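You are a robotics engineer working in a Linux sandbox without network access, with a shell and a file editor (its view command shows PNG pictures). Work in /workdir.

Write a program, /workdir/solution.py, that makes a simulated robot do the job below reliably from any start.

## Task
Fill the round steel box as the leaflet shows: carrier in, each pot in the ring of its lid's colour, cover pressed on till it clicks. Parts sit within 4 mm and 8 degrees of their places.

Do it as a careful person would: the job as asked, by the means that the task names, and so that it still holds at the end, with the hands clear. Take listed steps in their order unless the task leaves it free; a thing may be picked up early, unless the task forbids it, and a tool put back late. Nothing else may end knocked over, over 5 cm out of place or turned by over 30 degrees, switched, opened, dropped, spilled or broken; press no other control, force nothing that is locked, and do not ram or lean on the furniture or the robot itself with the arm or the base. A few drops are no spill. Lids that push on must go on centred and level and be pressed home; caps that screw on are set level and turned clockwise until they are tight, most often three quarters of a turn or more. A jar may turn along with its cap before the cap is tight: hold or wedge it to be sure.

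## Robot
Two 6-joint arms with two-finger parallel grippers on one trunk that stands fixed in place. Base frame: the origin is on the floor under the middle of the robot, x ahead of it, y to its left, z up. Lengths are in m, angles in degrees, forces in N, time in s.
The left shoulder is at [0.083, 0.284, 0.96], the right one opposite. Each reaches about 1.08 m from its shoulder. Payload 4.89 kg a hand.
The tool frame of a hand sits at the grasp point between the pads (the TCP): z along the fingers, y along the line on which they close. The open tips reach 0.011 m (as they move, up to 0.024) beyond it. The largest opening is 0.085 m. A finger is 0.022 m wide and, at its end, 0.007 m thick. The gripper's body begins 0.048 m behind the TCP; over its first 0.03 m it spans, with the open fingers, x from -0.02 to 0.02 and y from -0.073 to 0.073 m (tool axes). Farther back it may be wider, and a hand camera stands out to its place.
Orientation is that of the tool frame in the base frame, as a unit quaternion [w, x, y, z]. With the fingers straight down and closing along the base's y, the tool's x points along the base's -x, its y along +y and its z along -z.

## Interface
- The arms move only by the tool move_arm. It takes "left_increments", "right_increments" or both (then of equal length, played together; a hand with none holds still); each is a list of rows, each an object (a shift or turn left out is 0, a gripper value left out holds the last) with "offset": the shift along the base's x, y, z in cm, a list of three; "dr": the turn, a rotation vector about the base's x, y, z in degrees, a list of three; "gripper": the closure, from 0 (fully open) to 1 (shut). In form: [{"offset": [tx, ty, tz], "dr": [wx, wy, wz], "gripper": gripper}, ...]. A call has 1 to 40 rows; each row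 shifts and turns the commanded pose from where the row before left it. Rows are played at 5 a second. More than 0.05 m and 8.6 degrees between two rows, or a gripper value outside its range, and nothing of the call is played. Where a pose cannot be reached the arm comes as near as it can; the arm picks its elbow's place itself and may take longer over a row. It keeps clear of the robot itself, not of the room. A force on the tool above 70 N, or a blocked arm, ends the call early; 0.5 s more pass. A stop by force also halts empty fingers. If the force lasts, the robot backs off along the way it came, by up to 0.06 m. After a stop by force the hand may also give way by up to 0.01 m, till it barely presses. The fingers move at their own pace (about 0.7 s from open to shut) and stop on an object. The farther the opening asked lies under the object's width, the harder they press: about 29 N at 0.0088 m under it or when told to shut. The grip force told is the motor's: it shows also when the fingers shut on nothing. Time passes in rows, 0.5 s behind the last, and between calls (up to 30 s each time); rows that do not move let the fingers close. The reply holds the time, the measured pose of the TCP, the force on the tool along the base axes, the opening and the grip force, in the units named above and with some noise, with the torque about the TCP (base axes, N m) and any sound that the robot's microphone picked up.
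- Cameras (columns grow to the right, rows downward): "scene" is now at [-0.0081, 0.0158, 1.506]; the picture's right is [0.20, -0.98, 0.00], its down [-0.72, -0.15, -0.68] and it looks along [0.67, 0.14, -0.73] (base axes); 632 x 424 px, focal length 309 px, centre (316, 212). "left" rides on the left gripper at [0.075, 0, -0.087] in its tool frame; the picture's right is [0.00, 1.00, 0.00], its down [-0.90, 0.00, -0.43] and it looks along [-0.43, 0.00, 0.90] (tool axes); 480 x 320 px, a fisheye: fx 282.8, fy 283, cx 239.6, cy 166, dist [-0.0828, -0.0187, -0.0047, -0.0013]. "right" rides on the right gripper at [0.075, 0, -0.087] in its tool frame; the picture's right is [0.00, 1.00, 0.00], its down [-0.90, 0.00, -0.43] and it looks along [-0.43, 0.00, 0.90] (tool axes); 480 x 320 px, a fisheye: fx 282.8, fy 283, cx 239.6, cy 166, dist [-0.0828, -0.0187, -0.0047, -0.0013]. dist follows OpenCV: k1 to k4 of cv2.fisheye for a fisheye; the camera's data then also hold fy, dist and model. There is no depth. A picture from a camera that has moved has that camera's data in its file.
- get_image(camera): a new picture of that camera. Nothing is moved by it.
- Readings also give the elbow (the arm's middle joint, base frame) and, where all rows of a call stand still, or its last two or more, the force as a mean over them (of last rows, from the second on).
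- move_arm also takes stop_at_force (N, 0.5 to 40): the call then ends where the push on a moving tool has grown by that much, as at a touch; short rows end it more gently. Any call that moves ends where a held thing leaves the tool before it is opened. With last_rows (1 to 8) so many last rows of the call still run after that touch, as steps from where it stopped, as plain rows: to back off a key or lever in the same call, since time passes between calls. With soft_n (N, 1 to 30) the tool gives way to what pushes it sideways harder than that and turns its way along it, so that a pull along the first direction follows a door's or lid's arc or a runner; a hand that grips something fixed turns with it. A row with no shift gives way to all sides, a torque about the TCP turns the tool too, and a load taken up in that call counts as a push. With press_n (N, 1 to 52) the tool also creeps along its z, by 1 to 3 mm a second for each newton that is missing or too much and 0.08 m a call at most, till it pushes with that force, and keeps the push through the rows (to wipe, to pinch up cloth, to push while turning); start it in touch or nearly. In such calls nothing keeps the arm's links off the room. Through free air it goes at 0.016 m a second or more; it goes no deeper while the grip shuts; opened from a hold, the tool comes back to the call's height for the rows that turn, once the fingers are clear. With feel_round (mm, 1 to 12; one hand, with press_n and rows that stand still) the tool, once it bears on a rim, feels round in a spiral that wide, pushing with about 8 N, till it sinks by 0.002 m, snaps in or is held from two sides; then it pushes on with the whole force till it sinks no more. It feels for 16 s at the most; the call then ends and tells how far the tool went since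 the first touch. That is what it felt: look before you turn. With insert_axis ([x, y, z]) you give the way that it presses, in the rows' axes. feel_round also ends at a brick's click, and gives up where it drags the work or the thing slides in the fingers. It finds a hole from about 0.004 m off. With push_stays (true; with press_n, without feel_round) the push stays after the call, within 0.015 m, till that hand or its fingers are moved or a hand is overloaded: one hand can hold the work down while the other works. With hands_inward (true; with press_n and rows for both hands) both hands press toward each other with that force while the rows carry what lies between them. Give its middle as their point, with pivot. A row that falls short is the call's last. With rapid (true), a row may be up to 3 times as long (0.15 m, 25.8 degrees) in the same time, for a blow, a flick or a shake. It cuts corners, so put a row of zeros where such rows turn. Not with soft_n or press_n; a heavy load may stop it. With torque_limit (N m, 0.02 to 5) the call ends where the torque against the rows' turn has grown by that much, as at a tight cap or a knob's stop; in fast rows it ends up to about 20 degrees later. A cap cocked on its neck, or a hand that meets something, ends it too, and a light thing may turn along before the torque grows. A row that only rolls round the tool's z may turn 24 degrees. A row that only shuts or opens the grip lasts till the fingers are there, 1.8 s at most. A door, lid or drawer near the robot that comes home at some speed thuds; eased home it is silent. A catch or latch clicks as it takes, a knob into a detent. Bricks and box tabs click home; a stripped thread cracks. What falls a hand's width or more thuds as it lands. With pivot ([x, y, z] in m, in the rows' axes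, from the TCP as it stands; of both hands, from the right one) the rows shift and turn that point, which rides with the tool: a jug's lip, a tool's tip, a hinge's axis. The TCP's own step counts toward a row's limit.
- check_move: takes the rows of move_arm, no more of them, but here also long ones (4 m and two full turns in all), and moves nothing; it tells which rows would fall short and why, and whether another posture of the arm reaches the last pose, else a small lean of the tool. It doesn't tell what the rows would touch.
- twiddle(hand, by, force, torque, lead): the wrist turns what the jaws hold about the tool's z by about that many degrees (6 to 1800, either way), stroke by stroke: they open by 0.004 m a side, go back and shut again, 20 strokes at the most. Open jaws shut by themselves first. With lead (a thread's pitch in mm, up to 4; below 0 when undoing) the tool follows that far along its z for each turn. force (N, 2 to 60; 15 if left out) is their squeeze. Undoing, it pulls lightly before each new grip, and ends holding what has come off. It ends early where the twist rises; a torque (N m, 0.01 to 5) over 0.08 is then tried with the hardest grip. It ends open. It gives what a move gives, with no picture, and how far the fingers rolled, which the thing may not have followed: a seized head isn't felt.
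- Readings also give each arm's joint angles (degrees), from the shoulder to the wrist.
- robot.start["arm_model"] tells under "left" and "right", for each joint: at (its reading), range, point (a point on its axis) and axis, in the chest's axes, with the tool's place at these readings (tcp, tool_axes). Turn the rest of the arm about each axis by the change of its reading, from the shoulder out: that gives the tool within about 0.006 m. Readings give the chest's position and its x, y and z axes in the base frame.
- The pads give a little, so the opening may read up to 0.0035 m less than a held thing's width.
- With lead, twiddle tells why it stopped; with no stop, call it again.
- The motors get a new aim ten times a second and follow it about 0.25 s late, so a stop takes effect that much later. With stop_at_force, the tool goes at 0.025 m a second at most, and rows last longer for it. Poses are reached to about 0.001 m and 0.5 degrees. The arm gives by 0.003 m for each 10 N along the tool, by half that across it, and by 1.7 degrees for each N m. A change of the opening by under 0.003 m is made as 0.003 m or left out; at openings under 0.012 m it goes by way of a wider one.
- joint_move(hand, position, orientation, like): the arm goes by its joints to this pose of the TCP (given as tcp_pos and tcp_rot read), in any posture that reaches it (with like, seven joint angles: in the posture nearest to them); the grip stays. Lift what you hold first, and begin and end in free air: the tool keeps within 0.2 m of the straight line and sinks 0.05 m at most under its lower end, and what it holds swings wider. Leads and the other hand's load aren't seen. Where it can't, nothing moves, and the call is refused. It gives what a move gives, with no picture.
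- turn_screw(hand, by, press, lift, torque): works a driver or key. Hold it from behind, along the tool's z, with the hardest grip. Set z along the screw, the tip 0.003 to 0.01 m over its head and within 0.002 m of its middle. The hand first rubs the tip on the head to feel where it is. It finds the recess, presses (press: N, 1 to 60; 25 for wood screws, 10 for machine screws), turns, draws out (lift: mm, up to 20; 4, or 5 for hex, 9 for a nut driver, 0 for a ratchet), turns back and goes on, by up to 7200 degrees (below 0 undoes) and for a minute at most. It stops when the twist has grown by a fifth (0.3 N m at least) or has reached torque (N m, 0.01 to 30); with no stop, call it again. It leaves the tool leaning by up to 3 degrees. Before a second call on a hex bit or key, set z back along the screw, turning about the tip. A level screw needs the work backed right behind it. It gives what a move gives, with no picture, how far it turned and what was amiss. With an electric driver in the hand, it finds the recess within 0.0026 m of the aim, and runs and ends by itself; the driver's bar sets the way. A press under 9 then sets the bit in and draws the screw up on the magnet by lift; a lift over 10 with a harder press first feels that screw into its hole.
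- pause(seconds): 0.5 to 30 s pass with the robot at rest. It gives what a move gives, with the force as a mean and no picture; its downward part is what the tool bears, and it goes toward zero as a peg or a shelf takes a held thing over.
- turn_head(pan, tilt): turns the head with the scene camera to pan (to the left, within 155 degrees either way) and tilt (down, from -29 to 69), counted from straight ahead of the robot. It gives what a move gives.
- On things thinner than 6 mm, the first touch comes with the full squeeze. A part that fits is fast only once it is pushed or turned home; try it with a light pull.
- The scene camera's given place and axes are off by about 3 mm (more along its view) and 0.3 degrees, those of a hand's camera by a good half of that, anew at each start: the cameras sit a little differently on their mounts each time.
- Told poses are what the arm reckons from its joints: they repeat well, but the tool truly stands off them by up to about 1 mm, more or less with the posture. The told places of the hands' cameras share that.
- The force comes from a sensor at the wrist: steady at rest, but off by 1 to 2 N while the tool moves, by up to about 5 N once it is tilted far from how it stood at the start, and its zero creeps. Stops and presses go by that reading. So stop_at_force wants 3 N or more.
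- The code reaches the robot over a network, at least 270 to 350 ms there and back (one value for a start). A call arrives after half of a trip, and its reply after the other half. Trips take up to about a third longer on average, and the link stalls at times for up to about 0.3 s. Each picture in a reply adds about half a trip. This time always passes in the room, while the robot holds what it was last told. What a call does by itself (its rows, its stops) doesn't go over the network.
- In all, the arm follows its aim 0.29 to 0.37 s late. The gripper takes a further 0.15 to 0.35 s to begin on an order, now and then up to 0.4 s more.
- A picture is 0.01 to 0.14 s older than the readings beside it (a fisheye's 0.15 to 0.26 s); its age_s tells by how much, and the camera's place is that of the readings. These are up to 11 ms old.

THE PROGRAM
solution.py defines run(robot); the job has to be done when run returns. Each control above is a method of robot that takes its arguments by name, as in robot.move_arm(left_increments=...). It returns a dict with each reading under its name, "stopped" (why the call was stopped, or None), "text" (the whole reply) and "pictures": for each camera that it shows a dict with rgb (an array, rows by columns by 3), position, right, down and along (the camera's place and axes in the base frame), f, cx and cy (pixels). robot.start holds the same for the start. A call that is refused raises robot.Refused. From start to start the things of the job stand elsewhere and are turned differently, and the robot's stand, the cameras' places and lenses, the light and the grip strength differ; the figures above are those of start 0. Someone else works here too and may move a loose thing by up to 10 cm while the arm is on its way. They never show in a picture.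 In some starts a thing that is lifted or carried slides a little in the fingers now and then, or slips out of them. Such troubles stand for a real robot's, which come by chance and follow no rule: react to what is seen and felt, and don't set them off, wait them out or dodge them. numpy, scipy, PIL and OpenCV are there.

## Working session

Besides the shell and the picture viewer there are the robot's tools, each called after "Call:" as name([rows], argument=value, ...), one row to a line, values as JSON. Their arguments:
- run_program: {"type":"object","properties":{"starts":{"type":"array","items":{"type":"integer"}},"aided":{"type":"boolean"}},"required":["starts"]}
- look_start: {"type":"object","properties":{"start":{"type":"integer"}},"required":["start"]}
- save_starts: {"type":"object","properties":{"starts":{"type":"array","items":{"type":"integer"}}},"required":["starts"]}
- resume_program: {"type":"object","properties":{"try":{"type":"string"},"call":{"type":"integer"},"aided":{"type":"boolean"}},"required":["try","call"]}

Start 0 reads:
time: 0.0
left_tcp_pos: [0.6635, 0.3879, 1.0723]
left_tcp_rot: [0.0, 0.0, 1.0, 0.0]
left_force: [0.0, 0.0, 0.0]
left_ft_torque: [0.0, 0.0, 0.0]
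left_grip_width: 0.0851
left_grip_force: 0.0
left_joint angles: [-9.8, 13.8, 0.0, 84.7, 98.6, 90.0, -9.8]
left_elbow: [0.1611, 0.43, 1.373]
right_tcp_pos: [0.5415, -0.1409, 0.983]
right_tcp_rot: [0.0, -0.001, 1.0, -0.001]
right_force: [0.0, 0.0, 0.0]
right_ft_torque: [0.0, 0.0, 0.0]
right_grip_width: 0.0851
right_grip_force: 0.0
right_joint angles: [16.2, 10.8, 0.0, 102.1, 112.9, 90.0, 16.0]
right_elbow: [0.134, -0.391, 1.3781]
chest position: [-0.0001, -0.0001, 0.9599]
chest axes: [[1.0, 0.0, 0.0], [0.0, 1.0, 0.0], [0.0, 0.0, 1.0]]
head pan, tilt: [11.5, 47.1]
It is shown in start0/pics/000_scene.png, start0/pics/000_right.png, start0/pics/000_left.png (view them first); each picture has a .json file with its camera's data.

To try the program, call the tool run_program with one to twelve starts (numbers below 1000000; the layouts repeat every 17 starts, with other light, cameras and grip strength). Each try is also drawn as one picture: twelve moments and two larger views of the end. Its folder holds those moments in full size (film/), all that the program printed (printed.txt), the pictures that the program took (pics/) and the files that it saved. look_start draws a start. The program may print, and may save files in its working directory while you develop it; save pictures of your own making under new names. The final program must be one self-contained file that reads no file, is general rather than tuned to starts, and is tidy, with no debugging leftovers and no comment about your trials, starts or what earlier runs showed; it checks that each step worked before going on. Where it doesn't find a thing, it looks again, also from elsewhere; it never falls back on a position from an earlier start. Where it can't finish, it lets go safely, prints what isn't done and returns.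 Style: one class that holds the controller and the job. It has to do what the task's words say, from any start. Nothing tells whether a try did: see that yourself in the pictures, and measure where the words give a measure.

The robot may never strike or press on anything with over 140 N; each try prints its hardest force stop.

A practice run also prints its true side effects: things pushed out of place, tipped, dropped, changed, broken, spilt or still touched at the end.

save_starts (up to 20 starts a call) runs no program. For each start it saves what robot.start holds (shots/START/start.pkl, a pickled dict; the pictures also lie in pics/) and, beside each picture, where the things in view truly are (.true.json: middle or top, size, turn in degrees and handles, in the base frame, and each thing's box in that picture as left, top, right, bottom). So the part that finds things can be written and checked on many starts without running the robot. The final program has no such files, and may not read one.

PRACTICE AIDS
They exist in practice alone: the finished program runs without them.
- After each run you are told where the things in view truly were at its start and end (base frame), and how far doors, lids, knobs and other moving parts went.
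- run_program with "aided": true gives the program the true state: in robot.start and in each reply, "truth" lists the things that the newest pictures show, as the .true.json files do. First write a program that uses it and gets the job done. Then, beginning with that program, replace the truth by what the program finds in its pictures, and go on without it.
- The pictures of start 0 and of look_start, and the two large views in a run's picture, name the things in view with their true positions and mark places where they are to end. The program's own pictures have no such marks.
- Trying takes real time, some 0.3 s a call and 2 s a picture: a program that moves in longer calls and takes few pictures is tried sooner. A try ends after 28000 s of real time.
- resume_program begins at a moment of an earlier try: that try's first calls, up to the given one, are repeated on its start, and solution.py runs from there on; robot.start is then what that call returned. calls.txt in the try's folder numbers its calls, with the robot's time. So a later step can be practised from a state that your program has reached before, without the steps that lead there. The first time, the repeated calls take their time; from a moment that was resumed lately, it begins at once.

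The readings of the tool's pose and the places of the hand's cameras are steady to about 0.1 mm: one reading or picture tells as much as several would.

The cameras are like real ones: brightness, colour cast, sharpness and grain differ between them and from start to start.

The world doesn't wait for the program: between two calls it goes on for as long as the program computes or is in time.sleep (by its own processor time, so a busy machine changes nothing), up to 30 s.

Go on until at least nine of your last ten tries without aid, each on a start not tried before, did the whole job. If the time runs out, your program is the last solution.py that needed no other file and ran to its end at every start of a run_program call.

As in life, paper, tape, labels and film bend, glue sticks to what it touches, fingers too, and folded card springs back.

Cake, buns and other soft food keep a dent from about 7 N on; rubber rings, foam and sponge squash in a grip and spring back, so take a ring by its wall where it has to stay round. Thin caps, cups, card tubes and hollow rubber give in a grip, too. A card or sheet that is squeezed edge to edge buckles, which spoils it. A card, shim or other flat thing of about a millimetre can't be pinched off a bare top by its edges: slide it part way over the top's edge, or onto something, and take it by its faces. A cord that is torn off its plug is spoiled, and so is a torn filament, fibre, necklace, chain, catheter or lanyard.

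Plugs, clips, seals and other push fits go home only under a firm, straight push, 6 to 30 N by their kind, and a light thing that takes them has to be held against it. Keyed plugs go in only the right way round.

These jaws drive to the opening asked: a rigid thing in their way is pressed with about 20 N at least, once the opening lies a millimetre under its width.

```bash
cd /workdir; ls -laR . | head -50; cat start0/pics/*.json; nproc; free -g; python3 -c "import cv2, numpy, scipy; print(cv2.__version__, numpy.__version__, scipy.__version__)"
```

```text
.:
total 16
drwxr-xr-x  4 agent agent 4096 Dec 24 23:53 .
drwxr-xr-x 22 root  root  4096 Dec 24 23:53 ..
drwxr-xr-x  2 agent agent 4096 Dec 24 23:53 pics
drwxr-xr-x  3 agent agent 4096 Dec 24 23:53 start0

./pics:
total 8
drwxr-xr-x 2 agent agent 4096 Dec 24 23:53 .
drwxr-xr-x 4 agent agent 4096 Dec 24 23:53 ..

./start0:
total 12
drwxr-xr-x 3 agent agent 4096 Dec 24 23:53 .
drwxr-xr-x 4 agent agent 4096 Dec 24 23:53 ..
drwxr-xr-x 2 agent agent 4096 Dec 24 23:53 pics

./start0/pics:
total 880
drwxr-xr-x 2 agent agent   4096 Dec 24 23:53 .
drwxr-xr-x 3 agent agent   4096 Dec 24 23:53 ..
-rw-r--r-- 1 agent agent    276 Jan  1  1970 000_left.json
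-rw-r--r-- 1 agent agent 250888 Jan  1  1970 000_left.png
-rw-r--r-- 1 agent agent    275 Jan  1  1970 000_right.json
-rw-r--r-- 1 agent agent 230180 Jan  1  1970 000_right.png
-rw-r--r-- 1 agent agent    196 Jan  1  1970 000_scene.json
-rw-r--r-- 1 agent agent 391826 Jan  1  1970 000_scene.png
{"position": [0.5905, 0.3892, 1.1586], "right": [0.0015, 1.0, -0.0005], "down": [0.9025, -0.0012, 0.4305], "along": [0.4305, -0.0012, -0.9025], "f": 282.8, "cx": 239.6, "cy": 166.0, "fy": 283.0, "dist": [-0.0828, -0.0187, -0.0047, -0.0013], "model": "fisheye", "age_s": 0.245}{"position": [0.4658, -0.1408, 1.0696], "right": [-0.0005, 1.0, -0.0013], "down": [0.9027, 0.001, 0.4303], "along": [0.4303, -0.001, -0.9027], "f": 282.8, "cx": 239.6, "cy": 166.0, "fy": 283.0, "dist": [-0.0828, -0.0187, -0.0047, -0.0013], "model": "fisheye", "age_s": 0.171}{"position": [-0.0081, 0.0158, 1.506], "right": [0.1989, -0.98, 0.0], "down": [-0.7185, -0.1458, -0.6801], "along": [0.6665, 0.1353, -0.7331], "f": 309.0, "cx": 316.0, "cy": 212.0, "age_s": 0.045}2
               total        used        free      shared  buff/cache   available
Mem:               3           0           3           0           0           3
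Swap:              0           0           0
4.12.0 2.3.5 1.16.1
```

View /workdir/start0/pics/000_scene.png

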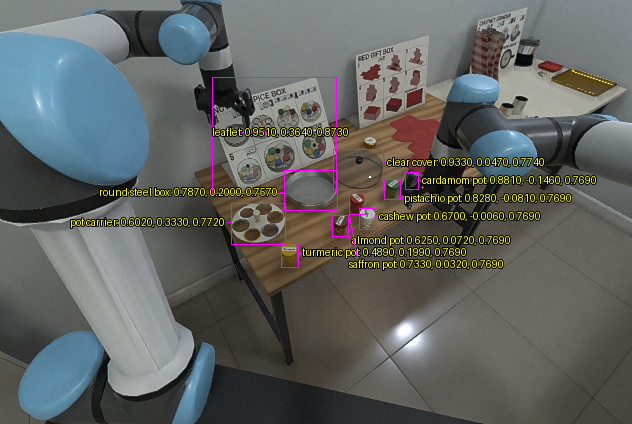

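View /workdir/start0/pics/000_right.png

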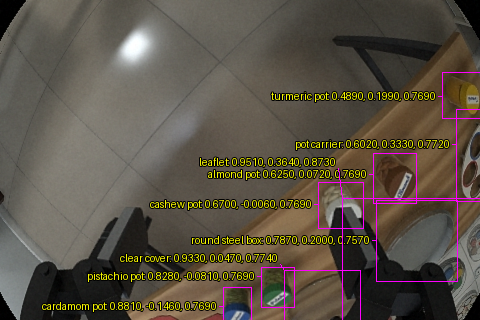

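View /workdir/start0/pics/000_left.png

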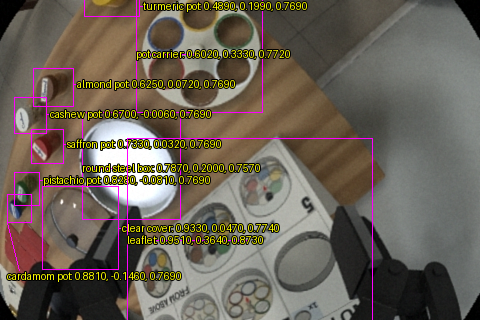

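Call:
save_starts(starts=[0,1,2,3,4,5,6,7,8,9,10,11,12,13,14,15,16])

```text
shots/0: start.pkl, pics/000_scene.true.json, pics/000_right.true.json, pics/000_left.true.json
shots/1: start.pkl, pics/000_scene.true.json, pics/000_right.true.json, pics/000_left.true.json
shots/2: start.pkl, pics/000_scene.true.json, pics/000_right.true.json, pics/000_left.true.json
shots/3: start.pkl, pics/000_scene.true.json, pics/000_right.true.json, pics/000_left.true.json
shots/4: start.pkl, pics/000_scene.true.json, pics/000_right.true.json, pics/000_left.true.json
shots/5: start.pkl, pics/000_scene.true.json, pics/000_right.true.json, pics/000_left.true.json
shots/6: start.pkl, pics/000_scene.true.json, pics/000_right.true.json, pics/000_left.true.json
shots/7: start.pkl, pics/000_scene.true.json, pics/000_right.true.json, pics/000_left.true.json
shots/8: start.pkl, pics/000_scene.true.json, pics/000_right.true.json, pics/000_left.true.json
shots/9: start.pkl, pics/000_scene.true.json, pics/000_right.true.json, pics/000_left.true.json
shots/10: start.pkl, pics/000_scene.true.json, pics/000_right.true.json, pics/000_left.true.json
shots/11: start.pkl, pics/000_scene.true.json, pics/000_right.true.json, pics/000_left.true.json
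shots/12: start.pkl, pics/000_scene.true.json, pics/000_right.true.json, pics/000_left.true.json
shots/13: start.pkl, pics/000_scene.true.json, pics/000_right.true.json, pics/000_left.true.json
shots/14: start.pkl, pics/000_scene.true.json, pics/000_right.true.json, pics/000_left.true.json
shots/15: start.pkl, pics/000_scene.true.json, pics/000_right.true.json, pics/000_left.true.json
shots/16: start.pkl, pics/000_scene.true.json, pics/000_right.true.json, pics/000_left.true.json
```

Call:
look_start(start=1)

```text
time: 0.0
left_tcp_pos: [0.6102, 0.3313, 1.0506]
left_tcp_rot: [0.0, 0.0, 1.0, 0.0]
left_force: [0.0, 0.0, 0.0]
left_ft_torque: [0.0, 0.0, 0.0]
left_grip_width: 0.0853
left_grip_force: 0.0
left_joint angles: [-4.8, 8.0, 0.0, 95.0, 103.0, 90.0, -4.8]
left_elbow: [0.119, 0.418, 1.3808]
right_tcp_pos: [0.6245, -0.2851, 0.9813]
right_tcp_rot: [0.0, 0.0, 1.0, 0.0]
right_force: [0.0, 0.0, 0.0]
right_ft_torque: [0.0, 0.0, 0.0]
right_grip_width: 0.0853
right_grip_force: 0.1
right_joint angles: [0.1, 13.9, 0.0, 98.4, 112.4, 90.0, 0.1]
right_elbow: [0.1619, -0.4131, 1.372]
chest position: [0.0002, -0.0, 0.96]
chest axes: [[1.0, 0.0, 0.0], [0.0, 1.0, 0.0], [0.0, 0.0, 1.0]]
head pan, tilt: [12.4, 52.0]
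pictures: runs/002_start1/pics/000_scene.png, runs/002_start1/pics/000_right.png, runs/002_start1/pics/000_left.png
```

```bash
cd /workdir; ls shots/0 shots/0/pics; cat shots/0/pics/000_scene.true.json; python3 -c "
import pickle
d=pickle.load(open('shots/0/start.pkl','rb'))
for k,v in d.items():
    if k=='pictures':
        for c,p in v.items(): print(c,{a:(b.shape if hasattr(b,'shape') and b.ndim>1 else b) for a,b in p.items()})
    else: print(k,repr(v))
"
```

```text
shots/0:
pics
start.pkl

shots/0/pics:
000_left.json
000_left.png
000_left.true.json
000_right.json
000_right.png
000_right.true.json
000_scene.json
000_scene.png
000_scene.true.json
{"time_s": 0.0, "things": [{"name": "round steel box", "centre": [0.787, 0.2, 0.757], "size": [0.188, 0.188, 0.034], "yaw": -45.0, "tilt": 0, "foot_top_z": [0.74, 0.774], "box": [284, 170, 337, 210]}, {"name": "pot carrier", "centre": [0.602, 0.333, 0.772], "size": [0.17, 0.17, 0.064], "yaw": -30.0, "tilt": 0, "foot_top_z": [0.74, 0.804], "box": [231, 203, 285, 244]}, {"name": "almond pot", "centre": [0.625, 0.072, 0.769], "size": [0.047, 0.047, 0.058], "yaw": 166.0, "tilt": 0, "foot_top_z": [0.74, 0.798], "box": [332, 215, 348, 236]}, {"name": "cashew pot", "centre": [0.67, -0.006, 0.769], "size": [0.047, 0.047, 0.058], "yaw": -170.0, "tilt": 0, "foot_top_z": [0.74, 0.798], "box": [359, 208, 375, 229]}, {"name": "pistachio pot", "centre": [0.828, -0.081, 0.769], "size": [0.047, 0.047, 0.058], "yaw": 144.0, "tilt": 0, "foot_top_z": [0.74, 0.798], "box": [384, 179, 400, 199]}, {"name": "turmeric pot", "centre": [0.489, 0.199, 0.769], "size": [0.047, 0.047, 0.058], "yaw": -80.0, "tilt": 0, "foot_top_z": [0.74, 0.798], "box": [281, 243, 298, 267]}, {"name": "cardamom pot", "centre": [0.881, -0.146, 0.769], "size": [0.047, 0.047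, 0.058], "yaw": 161.0, "tilt": 0, "foot_top_z": [0.74, 0.798], "box": [405, 172, 418, 189]}, {"name": "saffron pot", "centre": [0.733, 0.032, 0.769], "size": [0.047, 0.047, 0.058], "yaw": -135.0, "tilt": 0, "foot_top_z": [0.74, 0.798], "box": [349, 193, 365, 214]}, {"name": "clear cover", "centre": [0.933, 0.047, 0.774], "size": [0.188, 0.188, 0.069], "yaw": -49.0, "tilt": 0, "foot_top_z": [0.74, 0.809], "box": [333, 149, 383, 189]}, {"name": "leaflet", "centre": [0.951, 0.364, 0.873], "size": [0.42, 0.193, 0.265], "yaw": -46.0, "tilt": 0, "foot_top_z": [0.74, 1.005], "box": [212, 77, 336, 193]}]}stopped None
text 'time: 0.0\nleft_tcp_pos: [0.6635, 0.3879, 1.0723]\nleft_tcp_rot: [0.0, 0.0, 1.0, 0.0]\nleft_force: [0.0, 0.0, 0.0]\nleft_ft_torque: [0.0, 0.0, 0.0]\nleft_grip_width: 0.0851\nleft_grip_force: 0.0\nleft_joint angles: [-9.8, 13.8, 0.0, 84.7, 98.6, 90.0, -9.8]\nleft_elbow: [0.1611, 0.43, 1.373]\nright_tcp_pos: [0.5415, -0.1409, 0.983]\nright_tcp_rot: [0.0, -0.001, 1.0, -0.001]\nright_force: [0.0, 0.0, 0.0]\nright_ft_torque: [0.0, 0.0, 0.0]\nright_grip_width: 0.0851\nright_grip_force: 0.0\nright_joint angles: [16.2, 10.8, 0.0, 102.1, 112.9, 90.0, 16.0]\nright_elbow: [0.134, -0.391, 1.3781]\nchest position: [-0.0001, -0.0001, 0.9599]\nchest axes: [[1.0, 0.0, 0.0], [0.0, 1.0, 0.0], [0.0, 0.0, 1.0]]\nhead pan, tilt: [11.5, 47.1]'
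time 0.0
left_tcp_pos [0.6635, 0.3879, 1.0723]
left_tcp_rot [0.0, 0.0, 1.0, 0.0]
left_force [0.0, 0.0, 0.0]
left_ft_torque [0.0, 0.0, 0.0]
left_grip_width 0.0851
left_grip_force 0.0
left_joint angles [-9.8, 13.8, 0.0, 84.7, 98.6, 90.0, -9.8]
left_elbow [0.1611, 0.43, 1.373]
right_tcp_pos [0.5415, -0.1409, 0.983]
right_tcp_rot [0.0, -0.001, 1.0, -0.001]
right_force [0.0, 0.0, 0.0]
right_ft_torque [0.0, 0.0, 0.0]
right_grip_width 0.0851
right_grip_force 0.0
right_joint angles [16.2, 10.8, 0.0, 102.1, 112.9, 90.0, 16.0]
right_elbow [0.134, -0.391, 1.3781]
chest position [-0.0001, -0.0001, 0.9599]
chest axes [[1.0, 0.0, 0.0], [0.0, 1.0, 0.0], [0.0, 0.0, 1.0]]
head pan, tilt [11.5, 47.1]
scene {'position': array([-0.0081,  0.0158,  1.506 ]), 'right': array([ 0.1989, -0.98  ,  0.    ]), 'down': array([-0.7185, -0.1458, -0.6801]), 'along': array([ 0.6665,  0.1353, -0.7331]), 'f': 309.0, 'cx': 316.0, 'cy': 212.0, 'age_s': 0.045, 'rgb': (424, 632, 3)}
right {'position': array([ 0.4658, -0.1408,  1.0696]), 'right': array([-5.0e-04,  1.0e+00, -1.3e-03]), 'down': array([0.9027, 0.001 , 0.4303]), 'along': array([ 0.4303, -0.001 , -0.9027]), 'f': 282.8, 'cx': 239.6, 'cy': 166.0, 'fy': 283.0, 'dist': array([-0.0828, -0.0187, -0.0047, -0.0013]), 'model': 'fisheye', 'age_s': 0.171, 'rgb': (320, 480, 3)}
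left {'position': array([0.5905, 0.3892, 1.1586]), 'right': array([ 1.5e-03,  1.0e+00, -5.0e-04]), 'down': array([ 0.9025, -0.0012,  0.4305]), 'along': array([ 0.4305, -0.0012, -0.9025]), 'f': 282.8, 'cx': 239.6, 'cy': 166.0, 'fy': 283.0, 'dist': array([-0.0828, -0.0187, -0.0047, -0.0013]), 'model': 'fisheye', 'age_s': 0.245, 'rgb': (320, 480, 3)}
arm_model {'left': {'at': [-9.78, 13.84, 0.0, 84.71, 98.55, 90.0, -9.77], 'range': [[-170.0, 170.0], [-95.0, 112.0], [0.0, 0.0], [2.0, 164.0], [-66.0, 273.0], [-170.0, 170.0], [-175.0, 175.0]], 'point': [[0.06, 0.42, 0.0], [0.0835, 0.284, 0.0], [0.0835, 0.284, 0.0], [0.1614, 0.4304, 0.4127], [0.5434, 0.4962, 0.3544], [0.565, 0.3711, 0.3544], [0.6635, 0.3881, 0.2544]], 'axis': [[0.0, 0.0, -1.0], [-0.1699, 0.9855, 0.0], [0.0, 0.0, 0.0], [-0.1699, 0.9855, 0.0], [0.1699, -0.9855, 0.0], [0.9855, 0.1699, 0.0001], [-0.0001, 0.0, 1.0]], 'slides': [False, False, False, False, False, False, False], 'tcp': [0.6635, 0.3881, 0.1124], 'tool_axes': [[-1.0, -0.0002, -0.0001], [-0.0002, 1.0, 0.0], [0.0001, 0.0, -1.0]]}, 'right': {'at': [16.17, 10.75, 0.0, 102.13, 112.86, 90.05, 16.04], 'range': [[-170.0, 170.0], [-95.0, 112.0], [0.0, 0.0], [2.0, 164.0], [-66.0, 273.0], [-170.0, 170.0], [-175.0, 175.0]], 'point': [[0.06, -0.42, 0.0], [0.0216, -0.2875, 0.0], [0.0216, -0.2875, 0.0], [0.1342, -0.3912, 0.4175], [0.4811, -0.2906, 0.2651], [0.4457, -0.1686, 0.2651], [0.5417, -0.1409, 0.1651]], 'axis': [[0.0, 0.0, 1.0], [-0.2785, 0.9604, 0.0], [0.0, 0.0, 0.0], [-0.2785, 0.9604, 0.0], [0.2785, -0.9604, 0.0], [-0.9604, -0.2785, 0.0004], [-0.0002, -0.0009, -1.0]], 'slides': [False, False, False, False, False, False, False], 'tcp': [0.5417, -0.141, 0.023], 'tool_axes': [[-1.0, -0.0022, 0.0002], [-0.0022, 1.0, -0.0009], [-0.0002, -0.0009, -1.0]]}}
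```

View /workdir/runs/002_start1/pics/000_scene.png

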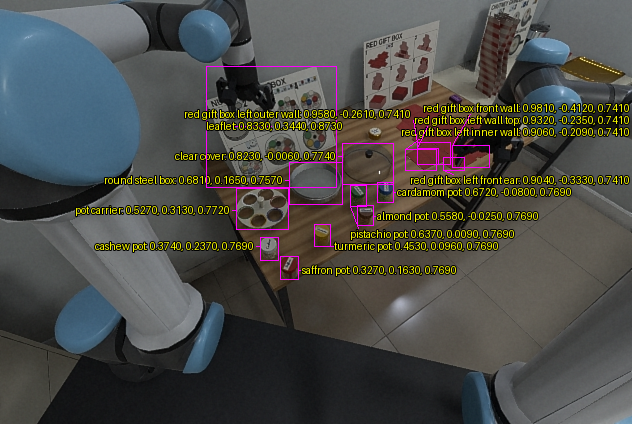

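```bash
cd /workdir; python3 -c "
import json,pickle
for s in range(17):
    d=json.load(open(f'shots/{s}/pics/000_scene.true.json'))
    st=pickle.load(open(f'shots/{s}/start.pkl','rb'))
    print('---',s, st['left_tcp_pos'], st['right_tcp_pos'], st['head pan, tilt'], st['chest position'], st['pictures']['scene']['position'], st['pictures']['scene']['f'], st['pictures']['left']['f'],st['pictures']['right']['f'])
    for t in d['things']:
        if 'red gift' in t['name']: continue
        print('  ',t['name'],t['centre'],t['size'],t['yaw'],t['foot_top_z'], {k:v for k,v in t.items() if k not in ('name','centre','size','yaw','foot_top_z','box','tilt')})
"
python3 -c "
import cv2,numpy as np
ims=[cv2.imread(f'/workdir/shots/{s}/pics/000_scene.png') for s in range(17)]
ims.append(ims[0]*0)
for k in range(3):
    sub=ims[k*6:k*6+6]
    cv2.imwrite(f'/workdir/m{k}.png',np.vstack([np.hstack(sub[:3]),np.hstack(sub[3:])]))
"
```

```text
--- 0 [0.6635, 0.3879, 1.0723] [0.5415, -0.1409, 0.983] [11.5, 47.1] [-0.0001, -0.0001, 0.9599] [-0.0081  0.0158  1.506 ] 309.0 282.8 282.8
   round steel box [0.787, 0.2, 0.757] [0.188, 0.188, 0.034] -45.0 [0.74, 0.774] {}
   pot carrier [0.602, 0.333, 0.772] [0.17, 0.17, 0.064] -30.0 [0.74, 0.804] {}
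   almond pot [0.625, 0.072, 0.769] [0.047, 0.047, 0.058] 166.0 [0.74, 0.798] {}
   cashew pot [0.67, -0.006, 0.769] [0.047, 0.047, 0.058] -170.0 [0.74, 0.798] {}
   pistachio pot [0.828, -0.081, 0.769] [0.047, 0.047, 0.058] 144.0 [0.74, 0.798] {}
   turmeric pot [0.489, 0.199, 0.769] [0.047, 0.047, 0.058] -80.0 [0.74, 0.798] {}
   cardamom pot [0.881, -0.146, 0.769] [0.047, 0.047, 0.058] 161.0 [0.74, 0.798] {}
   saffron pot [0.733, 0.032, 0.769] [0.047, 0.047, 0.058] -135.0 [0.74, 0.798] {}
   clear cover [0.933, 0.047, 0.774] [0.188, 0.188, 0.069] -49.0 [0.74, 0.809] {}
   leaflet [0.951, 0.364, 0.873] [0.42, 0.193, 0.265] -46.0 [0.74, 1.005] {}
--- 1 [0.6102, 0.3313, 1.0506] [0.6245, -0.2851, 0.9813] [12.4, 52.0] [0.0002, -0.0, 0.96] [-0.0127  0.0162  1.4994] 285.5 282.8 282.8
   round steel box [0.681, 0.165, 0.757] [0.188, 0.188, 0.034] -45.0 [0.74, 0.774] {}
   pot carrier [0.527, 0.313, 0.772] [0.17, 0.17, 0.064] -24.0 [0.74, 0.804] {}
   almond pot [0.558, -0.025, 0.769] [0.047, 0.047, 0.058] -76.0 [0.74, 0.798] {}
   cashew pot [0.374, 0.237, 0.769] [0.047, 0.047, 0.058] 8.0 [0.74, 0.798] {}
   pistachio pot [0.637, 0.009, 0.769] [0.047, 0.047, 0.058] -140.0 [0.74, 0.798] {}
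   turmeric pot [0.453, 0.096, 0.769] [0.047, 0.047, 0.058] -103.0 [0.74, 0.798] {}
   cardamom pot [0.672, -0.08, 0.769] [0.047, 0.047, 0.058] 6.0 [0.74, 0.798] {}
   saffron pot [0.327, 0.163, 0.769] [0.047, 0.047, 0.058] -9.0 [0.74, 0.798] {}
   clear cover [0.823, -0.006, 0.774] [0.188, 0.188, 0.069] -45.0 [0.74, 0.809] {}
   leaflet [0.833, 0.344, 0.873] [0.42, 0.193, 0.265] -44.0 [0.74, 1.005] {}
--- 2 [0.6707, 0.3047, 1.0009] [0.5321, -0.1766, 1.0623] [14.5, 51.4] [0.0002, -0.0001, 0.96] [-0.0127  0.019   1.5002] 270.1 282.8 282.8
   round steel box [0.681, 0.165, 0.757] [0.188, 0.188, 0.034] -45.0 [0.74, 0.774] {}
   pot carrier [0.534, 0.312, 0.772] [0.17, 0.17, 0.064] -25.0 [0.74, 0.804] {}
   almond pot [0.625, 0.016, 0.769] [0.047, 0.047, 0.058] 150.0 [0.74, 0.798] {}
   cashew pot [0.383, 0.171, 0.769] [0.047, 0.047, 0.058] 83.0 [0.74, 0.798] {}
   pistachio pot [0.748, -0.116, 0.769] [0.047, 0.047, 0.058] -63.0 [0.74, 0.798] {}
   turmeric pot [0.439, 0.106, 0.769] [0.047, 0.047, 0.058] -65.0 [0.74, 0.798] {}
   cardamom pot [0.786, -0.185, 0.769] [0.047, 0.047, 0.058] 20.0 [0.74, 0.798] {}
   saffron pot [0.553, 0.074, 0.769] [0.047, 0.047, 0.058] -158.0 [0.74, 0.798] {}
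   clear cover [0.834, 0.012, 0.774] [0.188, 0.188, 0.069] -45.0 [0.74, 0.809] {}
   leaflet [0.854, 0.314, 0.873] [0.42, 0.193, 0.265] -46.0 [0.74, 1.005] {}
--- 3 [0.6497, 0.2416, 1.0238] [0.6496, -0.2699, 1.0388] [12.6, 46.6] [-0.0, 0.0001, 0.96] [-0.008   0.0175  1.5067] 317.8 282.8 282.8
   round steel box [0.836, 0.215, 0.757] [0.188, 0.188, 0.034] -50.0 [0.74, 0.774] {}
   pot carrier [0.678, 0.381, 0.772] [0.17, 0.17, 0.064] -24.0 [0.74, 0.804] {}
   almond pot [0.745, -0.007, 0.769] [0.047, 0.047, 0.058] -57.0 [0.74, 0.798] {}
   cashew pot [0.503, 0.26, 0.769] [0.047, 0.047, 0.058] 96.0 [0.74, 0.798] {}
   pistachio pot [0.839, -0.057, 0.769] [0.047, 0.047, 0.058] 47.0 [0.74, 0.798] {}
   turmeric pot [0.603, 0.202, 0.769] [0.047, 0.047, 0.058] 91.0 [0.74, 0.798] {}
   cardamom pot [0.882, -0.111, 0.769] [0.047, 0.047, 0.058] -51.0 [0.74, 0.798] {}
   saffron pot [0.677, 0.139, 0.769] [0.047, 0.047, 0.058] -102.0 [0.74, 0.798] {}
   clear cover [0.978, 0.009, 0.774] [0.188, 0.188, 0.069] -45.0 [0.74, 0.809] {}
   leaflet [0.991, 0.405, 0.873] [0.42, 0.193, 0.265] -45.0 [0.74, 1.005] {}
--- 4 [0.6716, 0.2534, 1.0103] [0.609, -0.2187, 1.0248] [8.3, 52.4] [0.0, -0.0001, 0.9599] [-0.012   0.0109  1.499 ] 291.0 282.8 282.8
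   round steel box [0.645, 0.12, 0.757] [0.188, 0.188, 0.034] -46.0 [0.74, 0.774] {}
   pot carrier [0.496, 0.285, 0.772] [0.17, 0.17, 0.064] -19.0 [0.74, 0.804] {}
   almond pot [0.538, -0.053, 0.769] [0.047, 0.047, 0.058] -41.0 [0.74, 0.798] {}
   cashew pot [0.314, 0.174, 0.769] [0.047, 0.047, 0.058] -73.0 [0.74, 0.798] {}
   pistachio pot [0.617, -0.091, 0.769] [0.047, 0.047, 0.058] -98.0 [0.74, 0.798] {}
   turmeric pot [0.428, 0.105, 0.769] [0.047, 0.047, 0.058] 179.0 [0.74, 0.798] {}
   cardamom pot [0.685, -0.164, 0.769] [0.047, 0.047, 0.058] 102.0 [0.74, 0.798] {}
   saffron pot [0.466, 0.001, 0.769] [0.047, 0.047, 0.058] 9.0 [0.74, 0.798] {}
   clear cover [0.795, -0.033, 0.774] [0.188, 0.188, 0.069] -41.0 [0.74, 0.809] {}
   leaflet [0.814, 0.298, 0.873] [0.42, 0.193, 0.265] -45.0 [0.74, 1.005] {}
--- 5 [0.5182, 0.2133, 1.0162] [0.5387, -0.1555, 1.0049] [11.9, 47.4] [-0.0, 0.0, 0.9599] [-0.0084  0.0164  1.5057] 274.7 282.8 282.8
   round steel box [0.799, 0.2, 0.757] [0.188, 0.188, 0.034] -45.0 [0.74, 0.774] {}
   pot carrier [0.612, 0.341, 0.772] [0.17, 0.17, 0.064] -22.0 [0.74, 0.804] {}
   almond pot [0.849, -0.067, 0.769] [0.047, 0.047, 0.058] 47.0 [0.74, 0.798] {}
   cashew pot [0.465, 0.248, 0.769] [0.047, 0.047, 0.058] 72.0 [0.74, 0.798] {}
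   pistachio pot [0.733, 0.036, 0.769] [0.047, 0.047, 0.058] -89.0 [0.74, 0.798] {}
   turmeric pot [0.649, 0.124, 0.769] [0.047, 0.047, 0.058] 40.0 [0.74, 0.798] {}
   cardamom pot [0.875, -0.155, 0.769] [0.047, 0.047, 0.058] -30.0 [0.74, 0.798] {}
   saffron pot [0.752, -0.067, 0.769] [0.047, 0.047, 0.058] -126.0 [0.74, 0.798] {}
   clear cover [0.94, 0.047, 0.774] [0.188, 0.188, 0.069] -45.0 [0.74, 0.809] {}
--- 6 [0.5875, 0.2493, 0.9892] [0.6813, -0.2821, 1.0116] [0.7, 50.4] [0.0001, -0.0001, 0.9601] [-9.4000e-03  9.0000e-04  1.5015e+00] 248.5 282.8 282.8
   round steel box [0.696, 0.101, 0.757] [0.188, 0.188, 0.034] -49.0 [0.74, 0.774] {}
   pot carrier [0.512, 0.235, 0.772] [0.17, 0.17, 0.064] -25.0 [0.74, 0.804] {}
   almond pot [0.583, -0.076, 0.769] [0.047, 0.047, 0.058] 29.0 [0.74, 0.798] {}
   cashew pot [0.388, 0.121, 0.769] [0.047, 0.047, 0.058] -111.0 [0.74, 0.798] {}
   pistachio pot [0.704, -0.152, 0.769] [0.047, 0.047, 0.058] -38.0 [0.74, 0.798] {}
   turmeric pot [0.448, 0.057, 0.769] [0.047, 0.047, 0.058] -165.0 [0.74, 0.798] {}
   cardamom pot [0.74, -0.249, 0.769] [0.047, 0.047, 0.058] -165.0 [0.74, 0.798] {}
   saffron pot [0.531, -0.022, 0.769] [0.047, 0.047, 0.058] -46.0 [0.74, 0.798] {}
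   clear cover [0.82, -0.074, 0.774] [0.188, 0.188, 0.069] -45.0 [0.74, 0.809] {}
   leaflet [0.85, 0.263, 0.873] [0.42, 0.193, 0.265] -45.0 [0.74, 1.005] {}
--- 7 [0.6111, 0.2355, 1.0601] [0.5441, -0.1352, 1.0064] [2.4, 46.7] [-0.0, 0.0, 0.9598] [-0.0062  0.0034  1.5067] 295.3 282.8 282.8
   round steel box [0.858, 0.129, 0.757] [0.188, 0.188, 0.034] -45.0 [0.74, 0.774] {}
   pot carrier [0.7, 0.255, 0.772] [0.17, 0.17, 0.064] -140.0 [0.74, 0.804] {}
   almond pot [0.816, -0.117, 0.769] [0.047, 0.047, 0.058] 18.0 [0.74, 0.798] {}
   cashew pot [0.542, 0.204, 0.769] [0.047, 0.047, 0.058] 28.0 [0.74, 0.798] {}
   pistachio pot [0.564, 0.116, 0.769] [0.047, 0.047, 0.058] 121.0 [0.74, 0.798] {}
   turmeric pot [0.736, 0.019, 0.769] [0.047, 0.047, 0.058] -1.0 [0.74, 0.798] {}
   cardamom pot [0.635, 0.053, 0.769] [0.047, 0.047, 0.058] -8.0 [0.74, 0.798] {}
   saffron pot [0.887, -0.184, 0.769] [0.047, 0.047, 0.058] 34.0 [0.74, 0.798] {}
   clear cover [1.003, -0.028, 0.774] [0.188, 0.188, 0.069] -38.0 [0.74, 0.809] {}
   leaflet [0.978, 0.329, 0.873] [0.42, 0.193, 0.265] -42.0 [0.74, 1.005] {}
--- 8 [0.5844, 0.3268, 1.0838] [0.6829, -0.248, 1.0156] [13.2, 46.4] [0.0001, -0.0002, 0.9599] [-0.008   0.0183  1.507 ] 308.9 282.8 282.8
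   round steel box [0.787, 0.2, 0.757] [0.188, 0.188, 0.034] -45.0 [0.74, 0.774] {}
   pot carrier [0.623, 0.351, 0.772] [0.17, 0.17, 0.064] -25.0 [0.74, 0.804] {}
   almond pot [0.882, -0.146, 0.769] [0.047, 0.047, 0.058] 35.0 [0.74, 0.798] {}
   cashew pot [0.474, 0.264, 0.769] [0.047, 0.047, 0.058] -163.0 [0.74, 0.798] {}
   pistachio pot [0.699, -0.005, 0.769] [0.047, 0.047, 0.058] 124.0 [0.74, 0.798] {}
   turmeric pot [0.618, 0.123, 0.769] [0.047, 0.047, 0.058] -69.0 [0.74, 0.798] {}
   cardamom pot [0.818, -0.103, 0.769] [0.047, 0.047, 0.058] -100.0 [0.74, 0.798] {}
   saffron pot [0.751, -0.053, 0.769] [0.047, 0.047, 0.058] -34.0 [0.74, 0.798] {}
   clear cover [0.935, 0.047, 0.774] [0.188, 0.188, 0.069] -47.0 [0.74, 0.809] {}
--- 9 [0.5251, 0.197, 1.0699] [0.5976, -0.3178, 0.9799] [3.5, 51.2] [-0.0001, 0.0002, 0.9599] [-0.0102  0.0046  1.5005] 322.5 282.8 282.8
   round steel box [0.716, 0.059, 0.757] [0.188, 0.188, 0.034] -45.0 [0.74, 0.774] {}
   pot carrier [0.556, 0.221, 0.772] [0.17, 0.17, 0.064] -24.0 [0.74, 0.804] {}
   almond pot [0.416, 0.056, 0.769] [0.047, 0.047, 0.058] 172.0 [0.74, 0.798] {}
   cashew pot [0.647, -0.078, 0.769] [0.047, 0.047, 0.058] 21.0 [0.74, 0.798] {}
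   pistachio pot [0.678, -0.197, 0.769] [0.047, 0.047, 0.058] 42.0 [0.74, 0.798] {}
   turmeric pot [0.467, -0.031, 0.769] [0.047, 0.047, 0.058] -144.0 [0.74, 0.798] {}
   cardamom pot [0.763, -0.246, 0.769] [0.047, 0.047, 0.058] 62.0 [0.74, 0.798] {}
   saffron pot [0.562, -0.02, 0.769] [0.047, 0.047, 0.058] 161.0 [0.74, 0.798] {}
   clear cover [0.836, -0.122, 0.774] [0.188, 0.188, 0.069] -135.0 [0.74, 0.809] {}
   leaflet [0.851, 0.253, 0.873] [0.42, 0.193, 0.265] -44.0 [0.74, 1.005] {}
--- 10 [0.5343, 0.1694, 1.0548] [0.6607, -0.3371, 1.0697] [9.9, 46.0] [-0.0001, 0.0, 0.9601] [-0.0067  0.0138  1.5076] 286.8 282.8 282.8
   round steel box [0.873, 0.134, 0.757] [0.188, 0.188, 0.034] -48.0 [0.74, 0.774] {}
   pot carrier [0.707, 0.276, 0.772] [0.17, 0.17, 0.064] -32.0 [0.74, 0.804] {}
   almond pot [0.629, -0.008, 0.769] [0.047, 0.047, 0.058] -164.0 [0.74, 0.798] {}
   cashew pot [0.598, 0.163, 0.769] [0.047, 0.047, 0.058] -13.0 [0.74, 0.798] {}
   pistachio pot [0.791, -0.022, 0.769] [0.047, 0.047, 0.058] -78.0 [0.74, 0.798] {}
   turmeric pot [0.578, 0.079, 0.769] [0.047, 0.047, 0.058] -44.0 [0.74, 0.798] {}
   cardamom pot [0.806, -0.163, 0.769] [0.047, 0.047, 0.058] -54.0 [0.74, 0.798] {}
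   saffron pot [0.662, 0.1, 0.769] [0.047, 0.047, 0.058] -32.0 [0.74, 0.798] {}
   clear cover [0.978, -0.085, 0.774] [0.188, 0.188, 0.069] -49.0 [0.74, 0.809] {}
--- 11 [0.6784, 0.3728, 1.0044] [0.6043, -0.2131, 1.0327] [14.2, 50.4] [-0.0, -0.0, 0.96] [-0.0117  0.0188  1.5016] 302.8 282.8 282.8
   round steel box [0.716, 0.2, 0.757] [0.188, 0.188, 0.034] -45.0 [0.74, 0.774] {}
   pot carrier [0.564, 0.377, 0.772] [0.17, 0.17, 0.064] -29.0 [0.74, 0.804] {}
   almond pot [0.613, 0.031, 0.769] [0.047, 0.047, 0.058] 65.0 [0.74, 0.798] {}
   cashew pot [0.384, 0.24, 0.769] [0.047, 0.047, 0.058] 23.0 [0.74, 0.798] {}
   pistachio pot [0.677, -0.066, 0.769] [0.047, 0.047, 0.058] -58.0 [0.74, 0.798] {}
   turmeric pot [0.539, 0.173, 0.769] [0.047, 0.047, 0.058] 128.0 [0.74, 0.798] {}
   cardamom pot [0.753, -0.113, 0.769] [0.047, 0.047, 0.058] -73.0 [0.74, 0.798] {}
   saffron pot [0.476, 0.107, 0.769] [0.047, 0.047, 0.058] 15.0 [0.74, 0.798] {}
   clear cover [0.857, 0.034, 0.774] [0.188, 0.188, 0.069] -49.0 [0.74, 0.809] {}
   leaflet [0.885, 0.369, 0.873] [0.42, 0.193, 0.265] -45.0 [0.74, 1.005] {}
--- 12 [0.6008, 0.259, 1.0196] [0.6775, -0.399, 1.0481] [7.3, 49.1] [-0.0001, -0.0001, 0.96] [-0.0088  0.01    1.5032] 292.9 282.8 282.8
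   round steel box [0.752, 0.094, 0.757] [0.188, 0.188, 0.034] -45.0 [0.74, 0.774] {}
   pot carrier [0.578, 0.228, 0.772] [0.17, 0.17, 0.064] -14.0 [0.74, 0.804] {}
   almond pot [0.768, -0.117, 0.769] [0.047, 0.047, 0.058] -73.0 [0.74, 0.798] {}
   cashew pot [0.611, 0.014, 0.769] [0.047, 0.047, 0.058] 152.0 [0.74, 0.798] {}
   pistachio pot [0.696, -0.053, 0.769] [0.047, 0.047, 0.058] -14.0 [0.74, 0.798] {}
   turmeric pot [0.444, 0.112, 0.769] [0.047, 0.047, 0.058] -67.0 [0.74, 0.798] {}
   cardamom pot [0.866, -0.251, 0.769] [0.047, 0.047, 0.058] -42.0 [0.74, 0.798] {}
   saffron pot [0.631, -0.131, 0.769] [0.047, 0.047, 0.058] -98.0 [0.74, 0.798] {}
   clear cover [0.92, -0.045, 0.774] [0.188, 0.188, 0.069] -52.0 [0.74, 0.809] {}
   leaflet [0.92, 0.263, 0.873] [0.42, 0.193, 0.265] -45.0 [0.74, 1.005] {}
--- 13 [0.613, 0.2242, 0.985] [0.575, -0.2665, 1.0791] [5.7, 46.7] [-0.0, 0.0, 0.9601] [-0.0064  0.0079  1.5067] 274.4 282.8 282.8
   round steel box [0.783, 0.123, 0.757] [0.188, 0.188, 0.034] -46.0 [0.74, 0.774] {}
   pot carrier [0.64, 0.276, 0.772] [0.17, 0.17, 0.064] -25.0 [0.74, 0.804] {}
   almond pot [0.687, -0.007, 0.769] [0.047, 0.047, 0.058] -40.0 [0.74, 0.798] {}
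   cashew pot [0.503, 0.172, 0.769] [0.047, 0.047, 0.058] 159.0 [0.74, 0.798] {}
   pistachio pot [0.763, -0.103, 0.769] [0.047, 0.047, 0.058] -20.0 [0.74, 0.798] {}
   turmeric pot [0.585, 0.118, 0.769] [0.047, 0.047, 0.058] -46.0 [0.74, 0.798] {}
   cardamom pot [0.858, -0.161, 0.769] [0.047, 0.047, 0.058] -42.0 [0.74, 0.798] {}
   saffron pot [0.608, 0.045, 0.769] [0.047, 0.047, 0.058] -60.0 [0.74, 0.798] {}
   clear cover [0.957, -0.013, 0.774] [0.188, 0.188, 0.069] -44.0 [0.74, 0.809] {}
   leaflet [0.956, 0.298, 0.873] [0.42, 0.193, 0.265] -45.0 [0.74, 1.005] {}
--- 14 [0.6249, 0.3431, 1.0053] [0.5864, -0.2795, 1.056] [5.0, 46.4] [-0.0, 0.0002, 0.96] [-0.0061  0.007   1.5071] 288.7 282.8 282.8
   round steel box [0.787, 0.129, 0.757] [0.188, 0.188, 0.034] -45.0 [0.74, 0.774] {}
   pot carrier [0.635, 0.281, 0.772] [0.17, 0.17, 0.064] -32.0 [0.74, 0.804] {}
   almond pot [0.662, 0.041, 0.769] [0.047, 0.047, 0.058] -51.0 [0.74, 0.798] {}
   cashew pot [0.526, 0.157, 0.769] [0.047, 0.047, 0.058] 21.0 [0.74, 0.798] {}
   pistachio pot [0.606, -0.01, 0.769] [0.047, 0.047, 0.058] 16.0 [0.74, 0.798] {}
   turmeric pot [0.598, 0.099, 0.769] [0.047, 0.047, 0.058] -60.0 [0.74, 0.798] {}
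   cardamom pot [0.913, -0.234, 0.769] [0.047, 0.047, 0.058] -174.0 [0.74, 0.798] {}
   saffron pot [0.774, -0.089, 0.769] [0.047, 0.047, 0.058] -80.0 [0.74, 0.798] {}
   clear cover [0.945, -0.005, 0.774] [0.188, 0.188, 0.069] -44.0 [0.74, 0.809] {}
   leaflet [0.945, 0.299, 0.873] [0.42, 0.193, 0.265] -43.0 [0.74, 1.005] {}
--- 15 [0.6028, 0.2676, 1.0605] [0.663, -0.2591, 1.0303] [14.4, 45.0] [-0.0001, -0.0, 0.96] [-0.0072  0.0201  1.5091] 288.0 282.8 282.8
   round steel box [0.858, 0.2, 0.757] [0.188, 0.188, 0.034] -45.0 [0.74, 0.774] {}
   pot carrier [0.711, 0.347, 0.772] [0.17, 0.17, 0.064] -25.0 [0.74, 0.804] {}
   almond pot [0.758, 0.076, 0.769] [0.047, 0.047, 0.058] 168.0 [0.74, 0.798] {}
   cashew pot [0.551, 0.253, 0.769] [0.047, 0.047, 0.058] 150.0 [0.74, 0.798] {}
   pistachio pot [0.812, 0.011, 0.769] [0.047, 0.047, 0.058] -61.0 [0.74, 0.798] {}
   turmeric pot [0.86, -0.051, 0.769] [0.047, 0.047, 0.058] 49.0 [0.74, 0.798] {}
   cardamom pot [0.894, -0.138, 0.769] [0.047, 0.047, 0.058] 137.0 [0.74, 0.798] {}
   saffron pot [0.617, 0.203, 0.769] [0.047, 0.047, 0.058] 66.0 [0.74, 0.798] {}
   clear cover [1.004, 0.054, 0.774] [0.188, 0.188, 0.069] -42.0 [0.74, 0.809] {}
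--- 16 [0.6056, 0.2541, 1.0459] [0.6086, -0.3659, 1.024] [1.1, 54.1] [0.0001, 0.0001, 0.9601] [-1.2900e-02  1.4000e-03  1.4969e+00] 264.7 282.8 282.8
   round steel box [0.716, 0.059, 0.757] [0.188, 0.188, 0.034] -45.0 [0.74, 0.774] {}
   pot carrier [0.551, 0.205, 0.772] [0.17, 0.17, 0.064] -20.0 [0.74, 0.804] {}
   almond pot [0.592, -0.041, 0.769] [0.047, 0.047, 0.058] -114.0 [0.74, 0.798] {}
   cashew pot [0.532, -0.088, 0.769] [0.047, 0.047, 0.058] -141.0 [0.74, 0.798] {}
   pistachio pot [0.655, -0.149, 0.769] [0.047, 0.047, 0.058] 8.0 [0.74, 0.798] {}
   turmeric pot [0.355, 0.057, 0.769] [0.047, 0.047, 0.058] 115.0 [0.74, 0.798] {}
   cardamom pot [0.717, -0.189, 0.769] [0.047, 0.047, 0.058] 134.0 [0.74, 0.798] {}
   saffron pot [0.501, 0.019, 0.769] [0.047, 0.047, 0.058] 94.0 [0.74, 0.798] {}
   clear cover [0.843, -0.103, 0.774] [0.188, 0.188, 0.069] -45.0 [0.74, 0.809] {}
   leaflet [0.889, 0.218, 0.873] [0.42, 0.193, 0.265] -45.0 [0.74, 1.005] {}
```

View /workdir/m0.png

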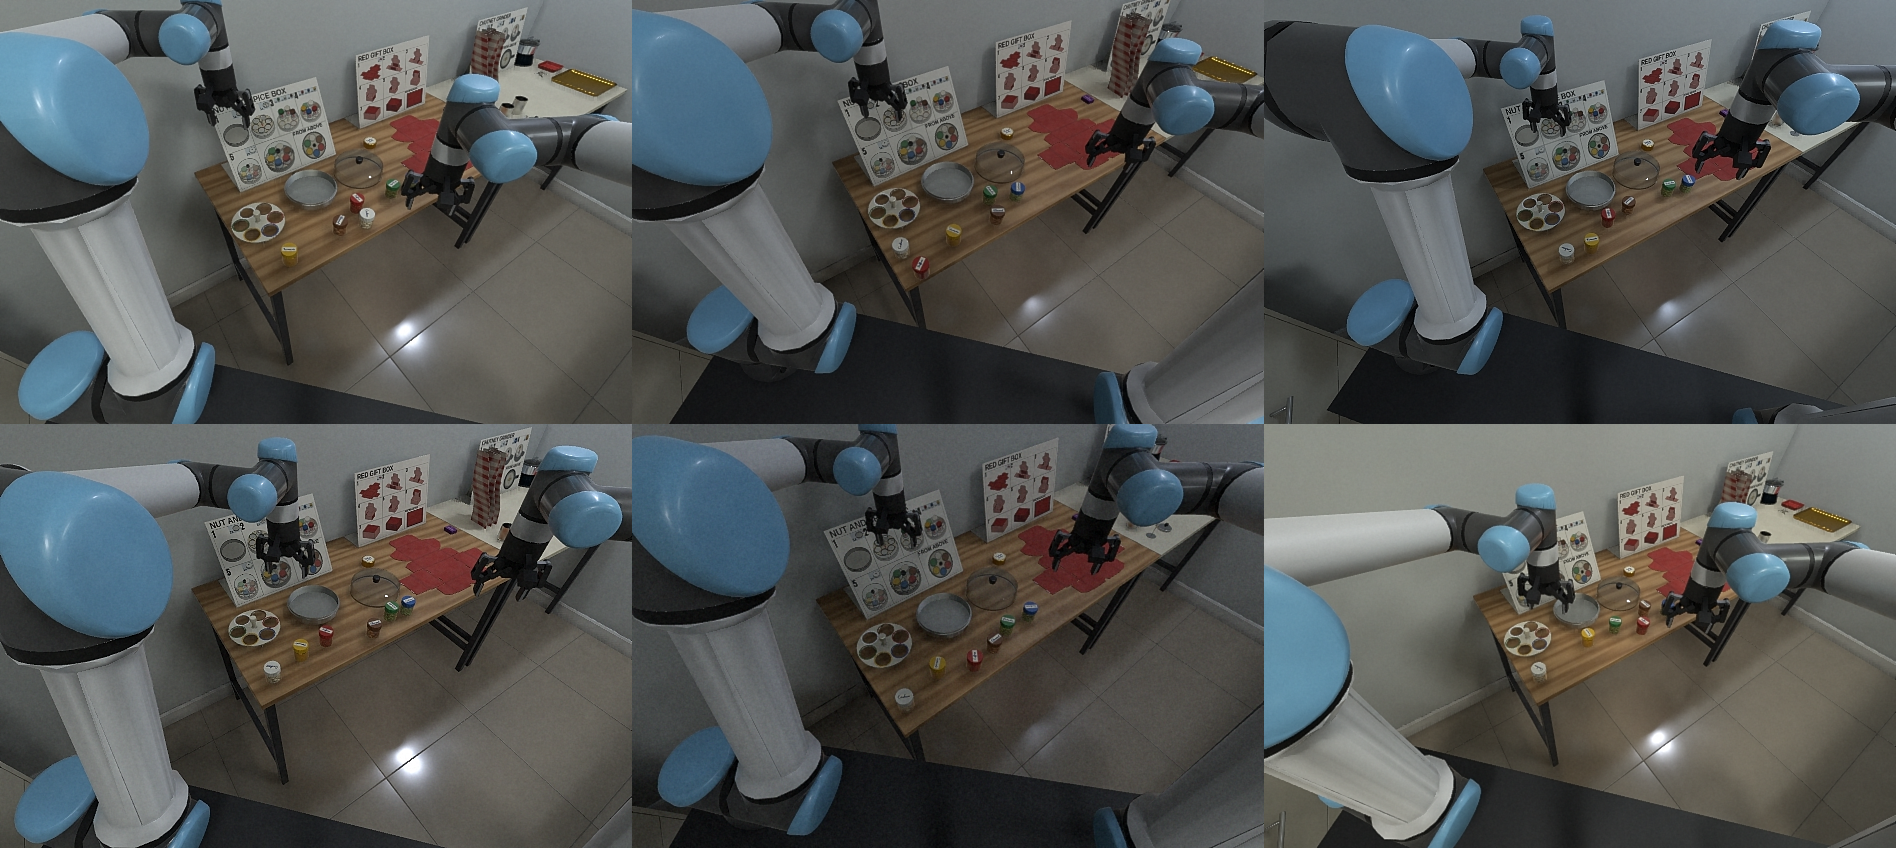

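```bash
mkdir -p /workdir/dev; cd /workdir; cat > dev/base.py <<'EOF'
import numpy as np, cv2, pickle, time
from scipy.spatial.transform import Rotation as Rot
def quatR(q): return Rot.from_quat([q[1],q[2],q[3],q[0]]).as_matrix()
def Rquat(R):
    q=Rot.from_matrix(R).as_quat(); return [float(q[3]),float(q[0]),float(q[1]),float(q[2])]
def Rz(a): return Rot.from_euler('z',a,degrees=True).as_matrix()
def Ry(a): return Rot.from_euler('y',a,degrees=True).as_matrix()
def Rx(a): return Rot.from_euler('x',a,degrees=True).as_matrix()
DOWN=np.diag([-1.,1,-1])
CAMP=np.array([0.075,0,-0.087])
class Ctl:
    def __init__(s,robot):
        s.r=robot; s.last=robot.start; s.n=0; s.truth={}
        s.upd(robot.start)
    def upd(s,rep):
        if 'left_tcp_pos' in rep: s.last=rep
        t=rep.get('truth')
        if t:
            if isinstance(t,dict): t=t.get('things',t)
            try:
                for x in t: s.truth[x['name']]=x
            except Exception as e: print('truth?',type(t),str(t)[:600])
        return rep
    def pose(s,h): return np.array(s.last[h+'_tcp_pos']),quatR(s.last[h+'_tcp_rot'])
    def go(s,h,p,R=None,grip=None,step=0.04,astep=8,settle=1,**kw):
        p0,R0=s.pose(h)
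        if R is None: R=R0
        d=np.array(p)-p0; w=Rot.from_matrix(R@R0.T).as_rotvec(degrees=True)
        n=int(max(1,np.ceil(np.linalg.norm(d)/step),np.ceil(np.linalg.norm(w)/astep)))
        rows=[{'offset':list(map(float,d*100/n)),'dr':list(map(float,w/n))} for i in range(n)]
        if grip is not None: rows[0]['gripper']=grip
        rows+=[{} for i in range(settle)]
        for i in range(0,len(rows),40):
            rep=s.upd(s.r.move_arm(**{h+'_increments':rows[i:i+40]},**kw))
            if rep['stopped']: break
        p1,R1=s.pose(h)
        print('go',h,np.round(p,4),'err mm',np.round((p1-p)*1000,1),'ang',np.round(Rot.from_matrix(R1@R.T).as_rotvec(degrees=True),2),rep['stopped'],'t',rep['time'],'F',rep[h+'_force'],'w',rep[h+'_grip_width'],'pics',list(rep.get('pictures',{})))
        return rep
    def snap(s,cam,name):
        rep=s.r.get_image(camera=cam); s.upd(rep)
        pic=rep['pictures'][cam]
        pickle.dump({'pic':pic,'last':{k:v for k,v in s.last.items() if k!='pictures'},'truth':dict(s.truth)},open(f'{name}.pkl','wb'))
        cv2.imwrite(f'{name}.png',pic['rgb'][:,:,::-1])
        return pic
    def camto(s,h,cam,yaw,pitch,**kw):
        R=Rz(yaw)@Ry(-pitch)@DOWN
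        return s.go(h,np.array(cam)-R@CAMP,R,**kw)
EOF
cat > dev/e1.py <<'EOF'
def run(robot):
    c=Ctl(robot)
    print(type(robot.start['truth']), str(robot.start['truth'])[:500])
    T=c.truth
    lf=np.array(T['leaflet']['centre'])
    n=np.array([.707,.707,0]); u=np.array([.707,-.707,0])
    c.go('right',[0.5,-0.4,1.05])
    c.go('left',[0.55,0.2,1.1])
    rep=c.camto('left',lf-0.33*n+[0,0,0.17],45,35)
    print(rep['text'])
    c.snap('left','leaf0')
    for i,(a,z) in enumerate([(-0.13,0.05),(0,0.05),(0.13,0.05),(0.13,-0.04),(0,-0.04),(-0.13,-0.04)]):
        c.camto('left',lf-0.22*n+a*u+[0,0,0.09+z],45,40)
        c.snap('left',f'leaf{i+1}')
    c.go('left',c.pose('left')[0]+[-0.05,-0.05,0.1])
    for name in ['pot carrier','round steel box','clear cover','saffron pot']:
        p=np.array(T[name]['centre']); p[2]=0.74
        for k,(hh,pit) in enumerate([(0.24,-15),(0.17,20)]):
            ang=np.radians(25.5+pit)
            c.camto('left',p-n*hh*np.tan(ang)+[0,0,hh+0.02],45,pit)
            c.snap('left',name.split()[-1]+str(k))
        c.go('left',c.pose('left')[0]+[0,0,0.08])
    r=robot.get_image(camera='scene'); print(r.keys()); print(r['text'])
EOF
cat dev/base.py dev/e1.py > solution.py
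```

```text
(no output)
```

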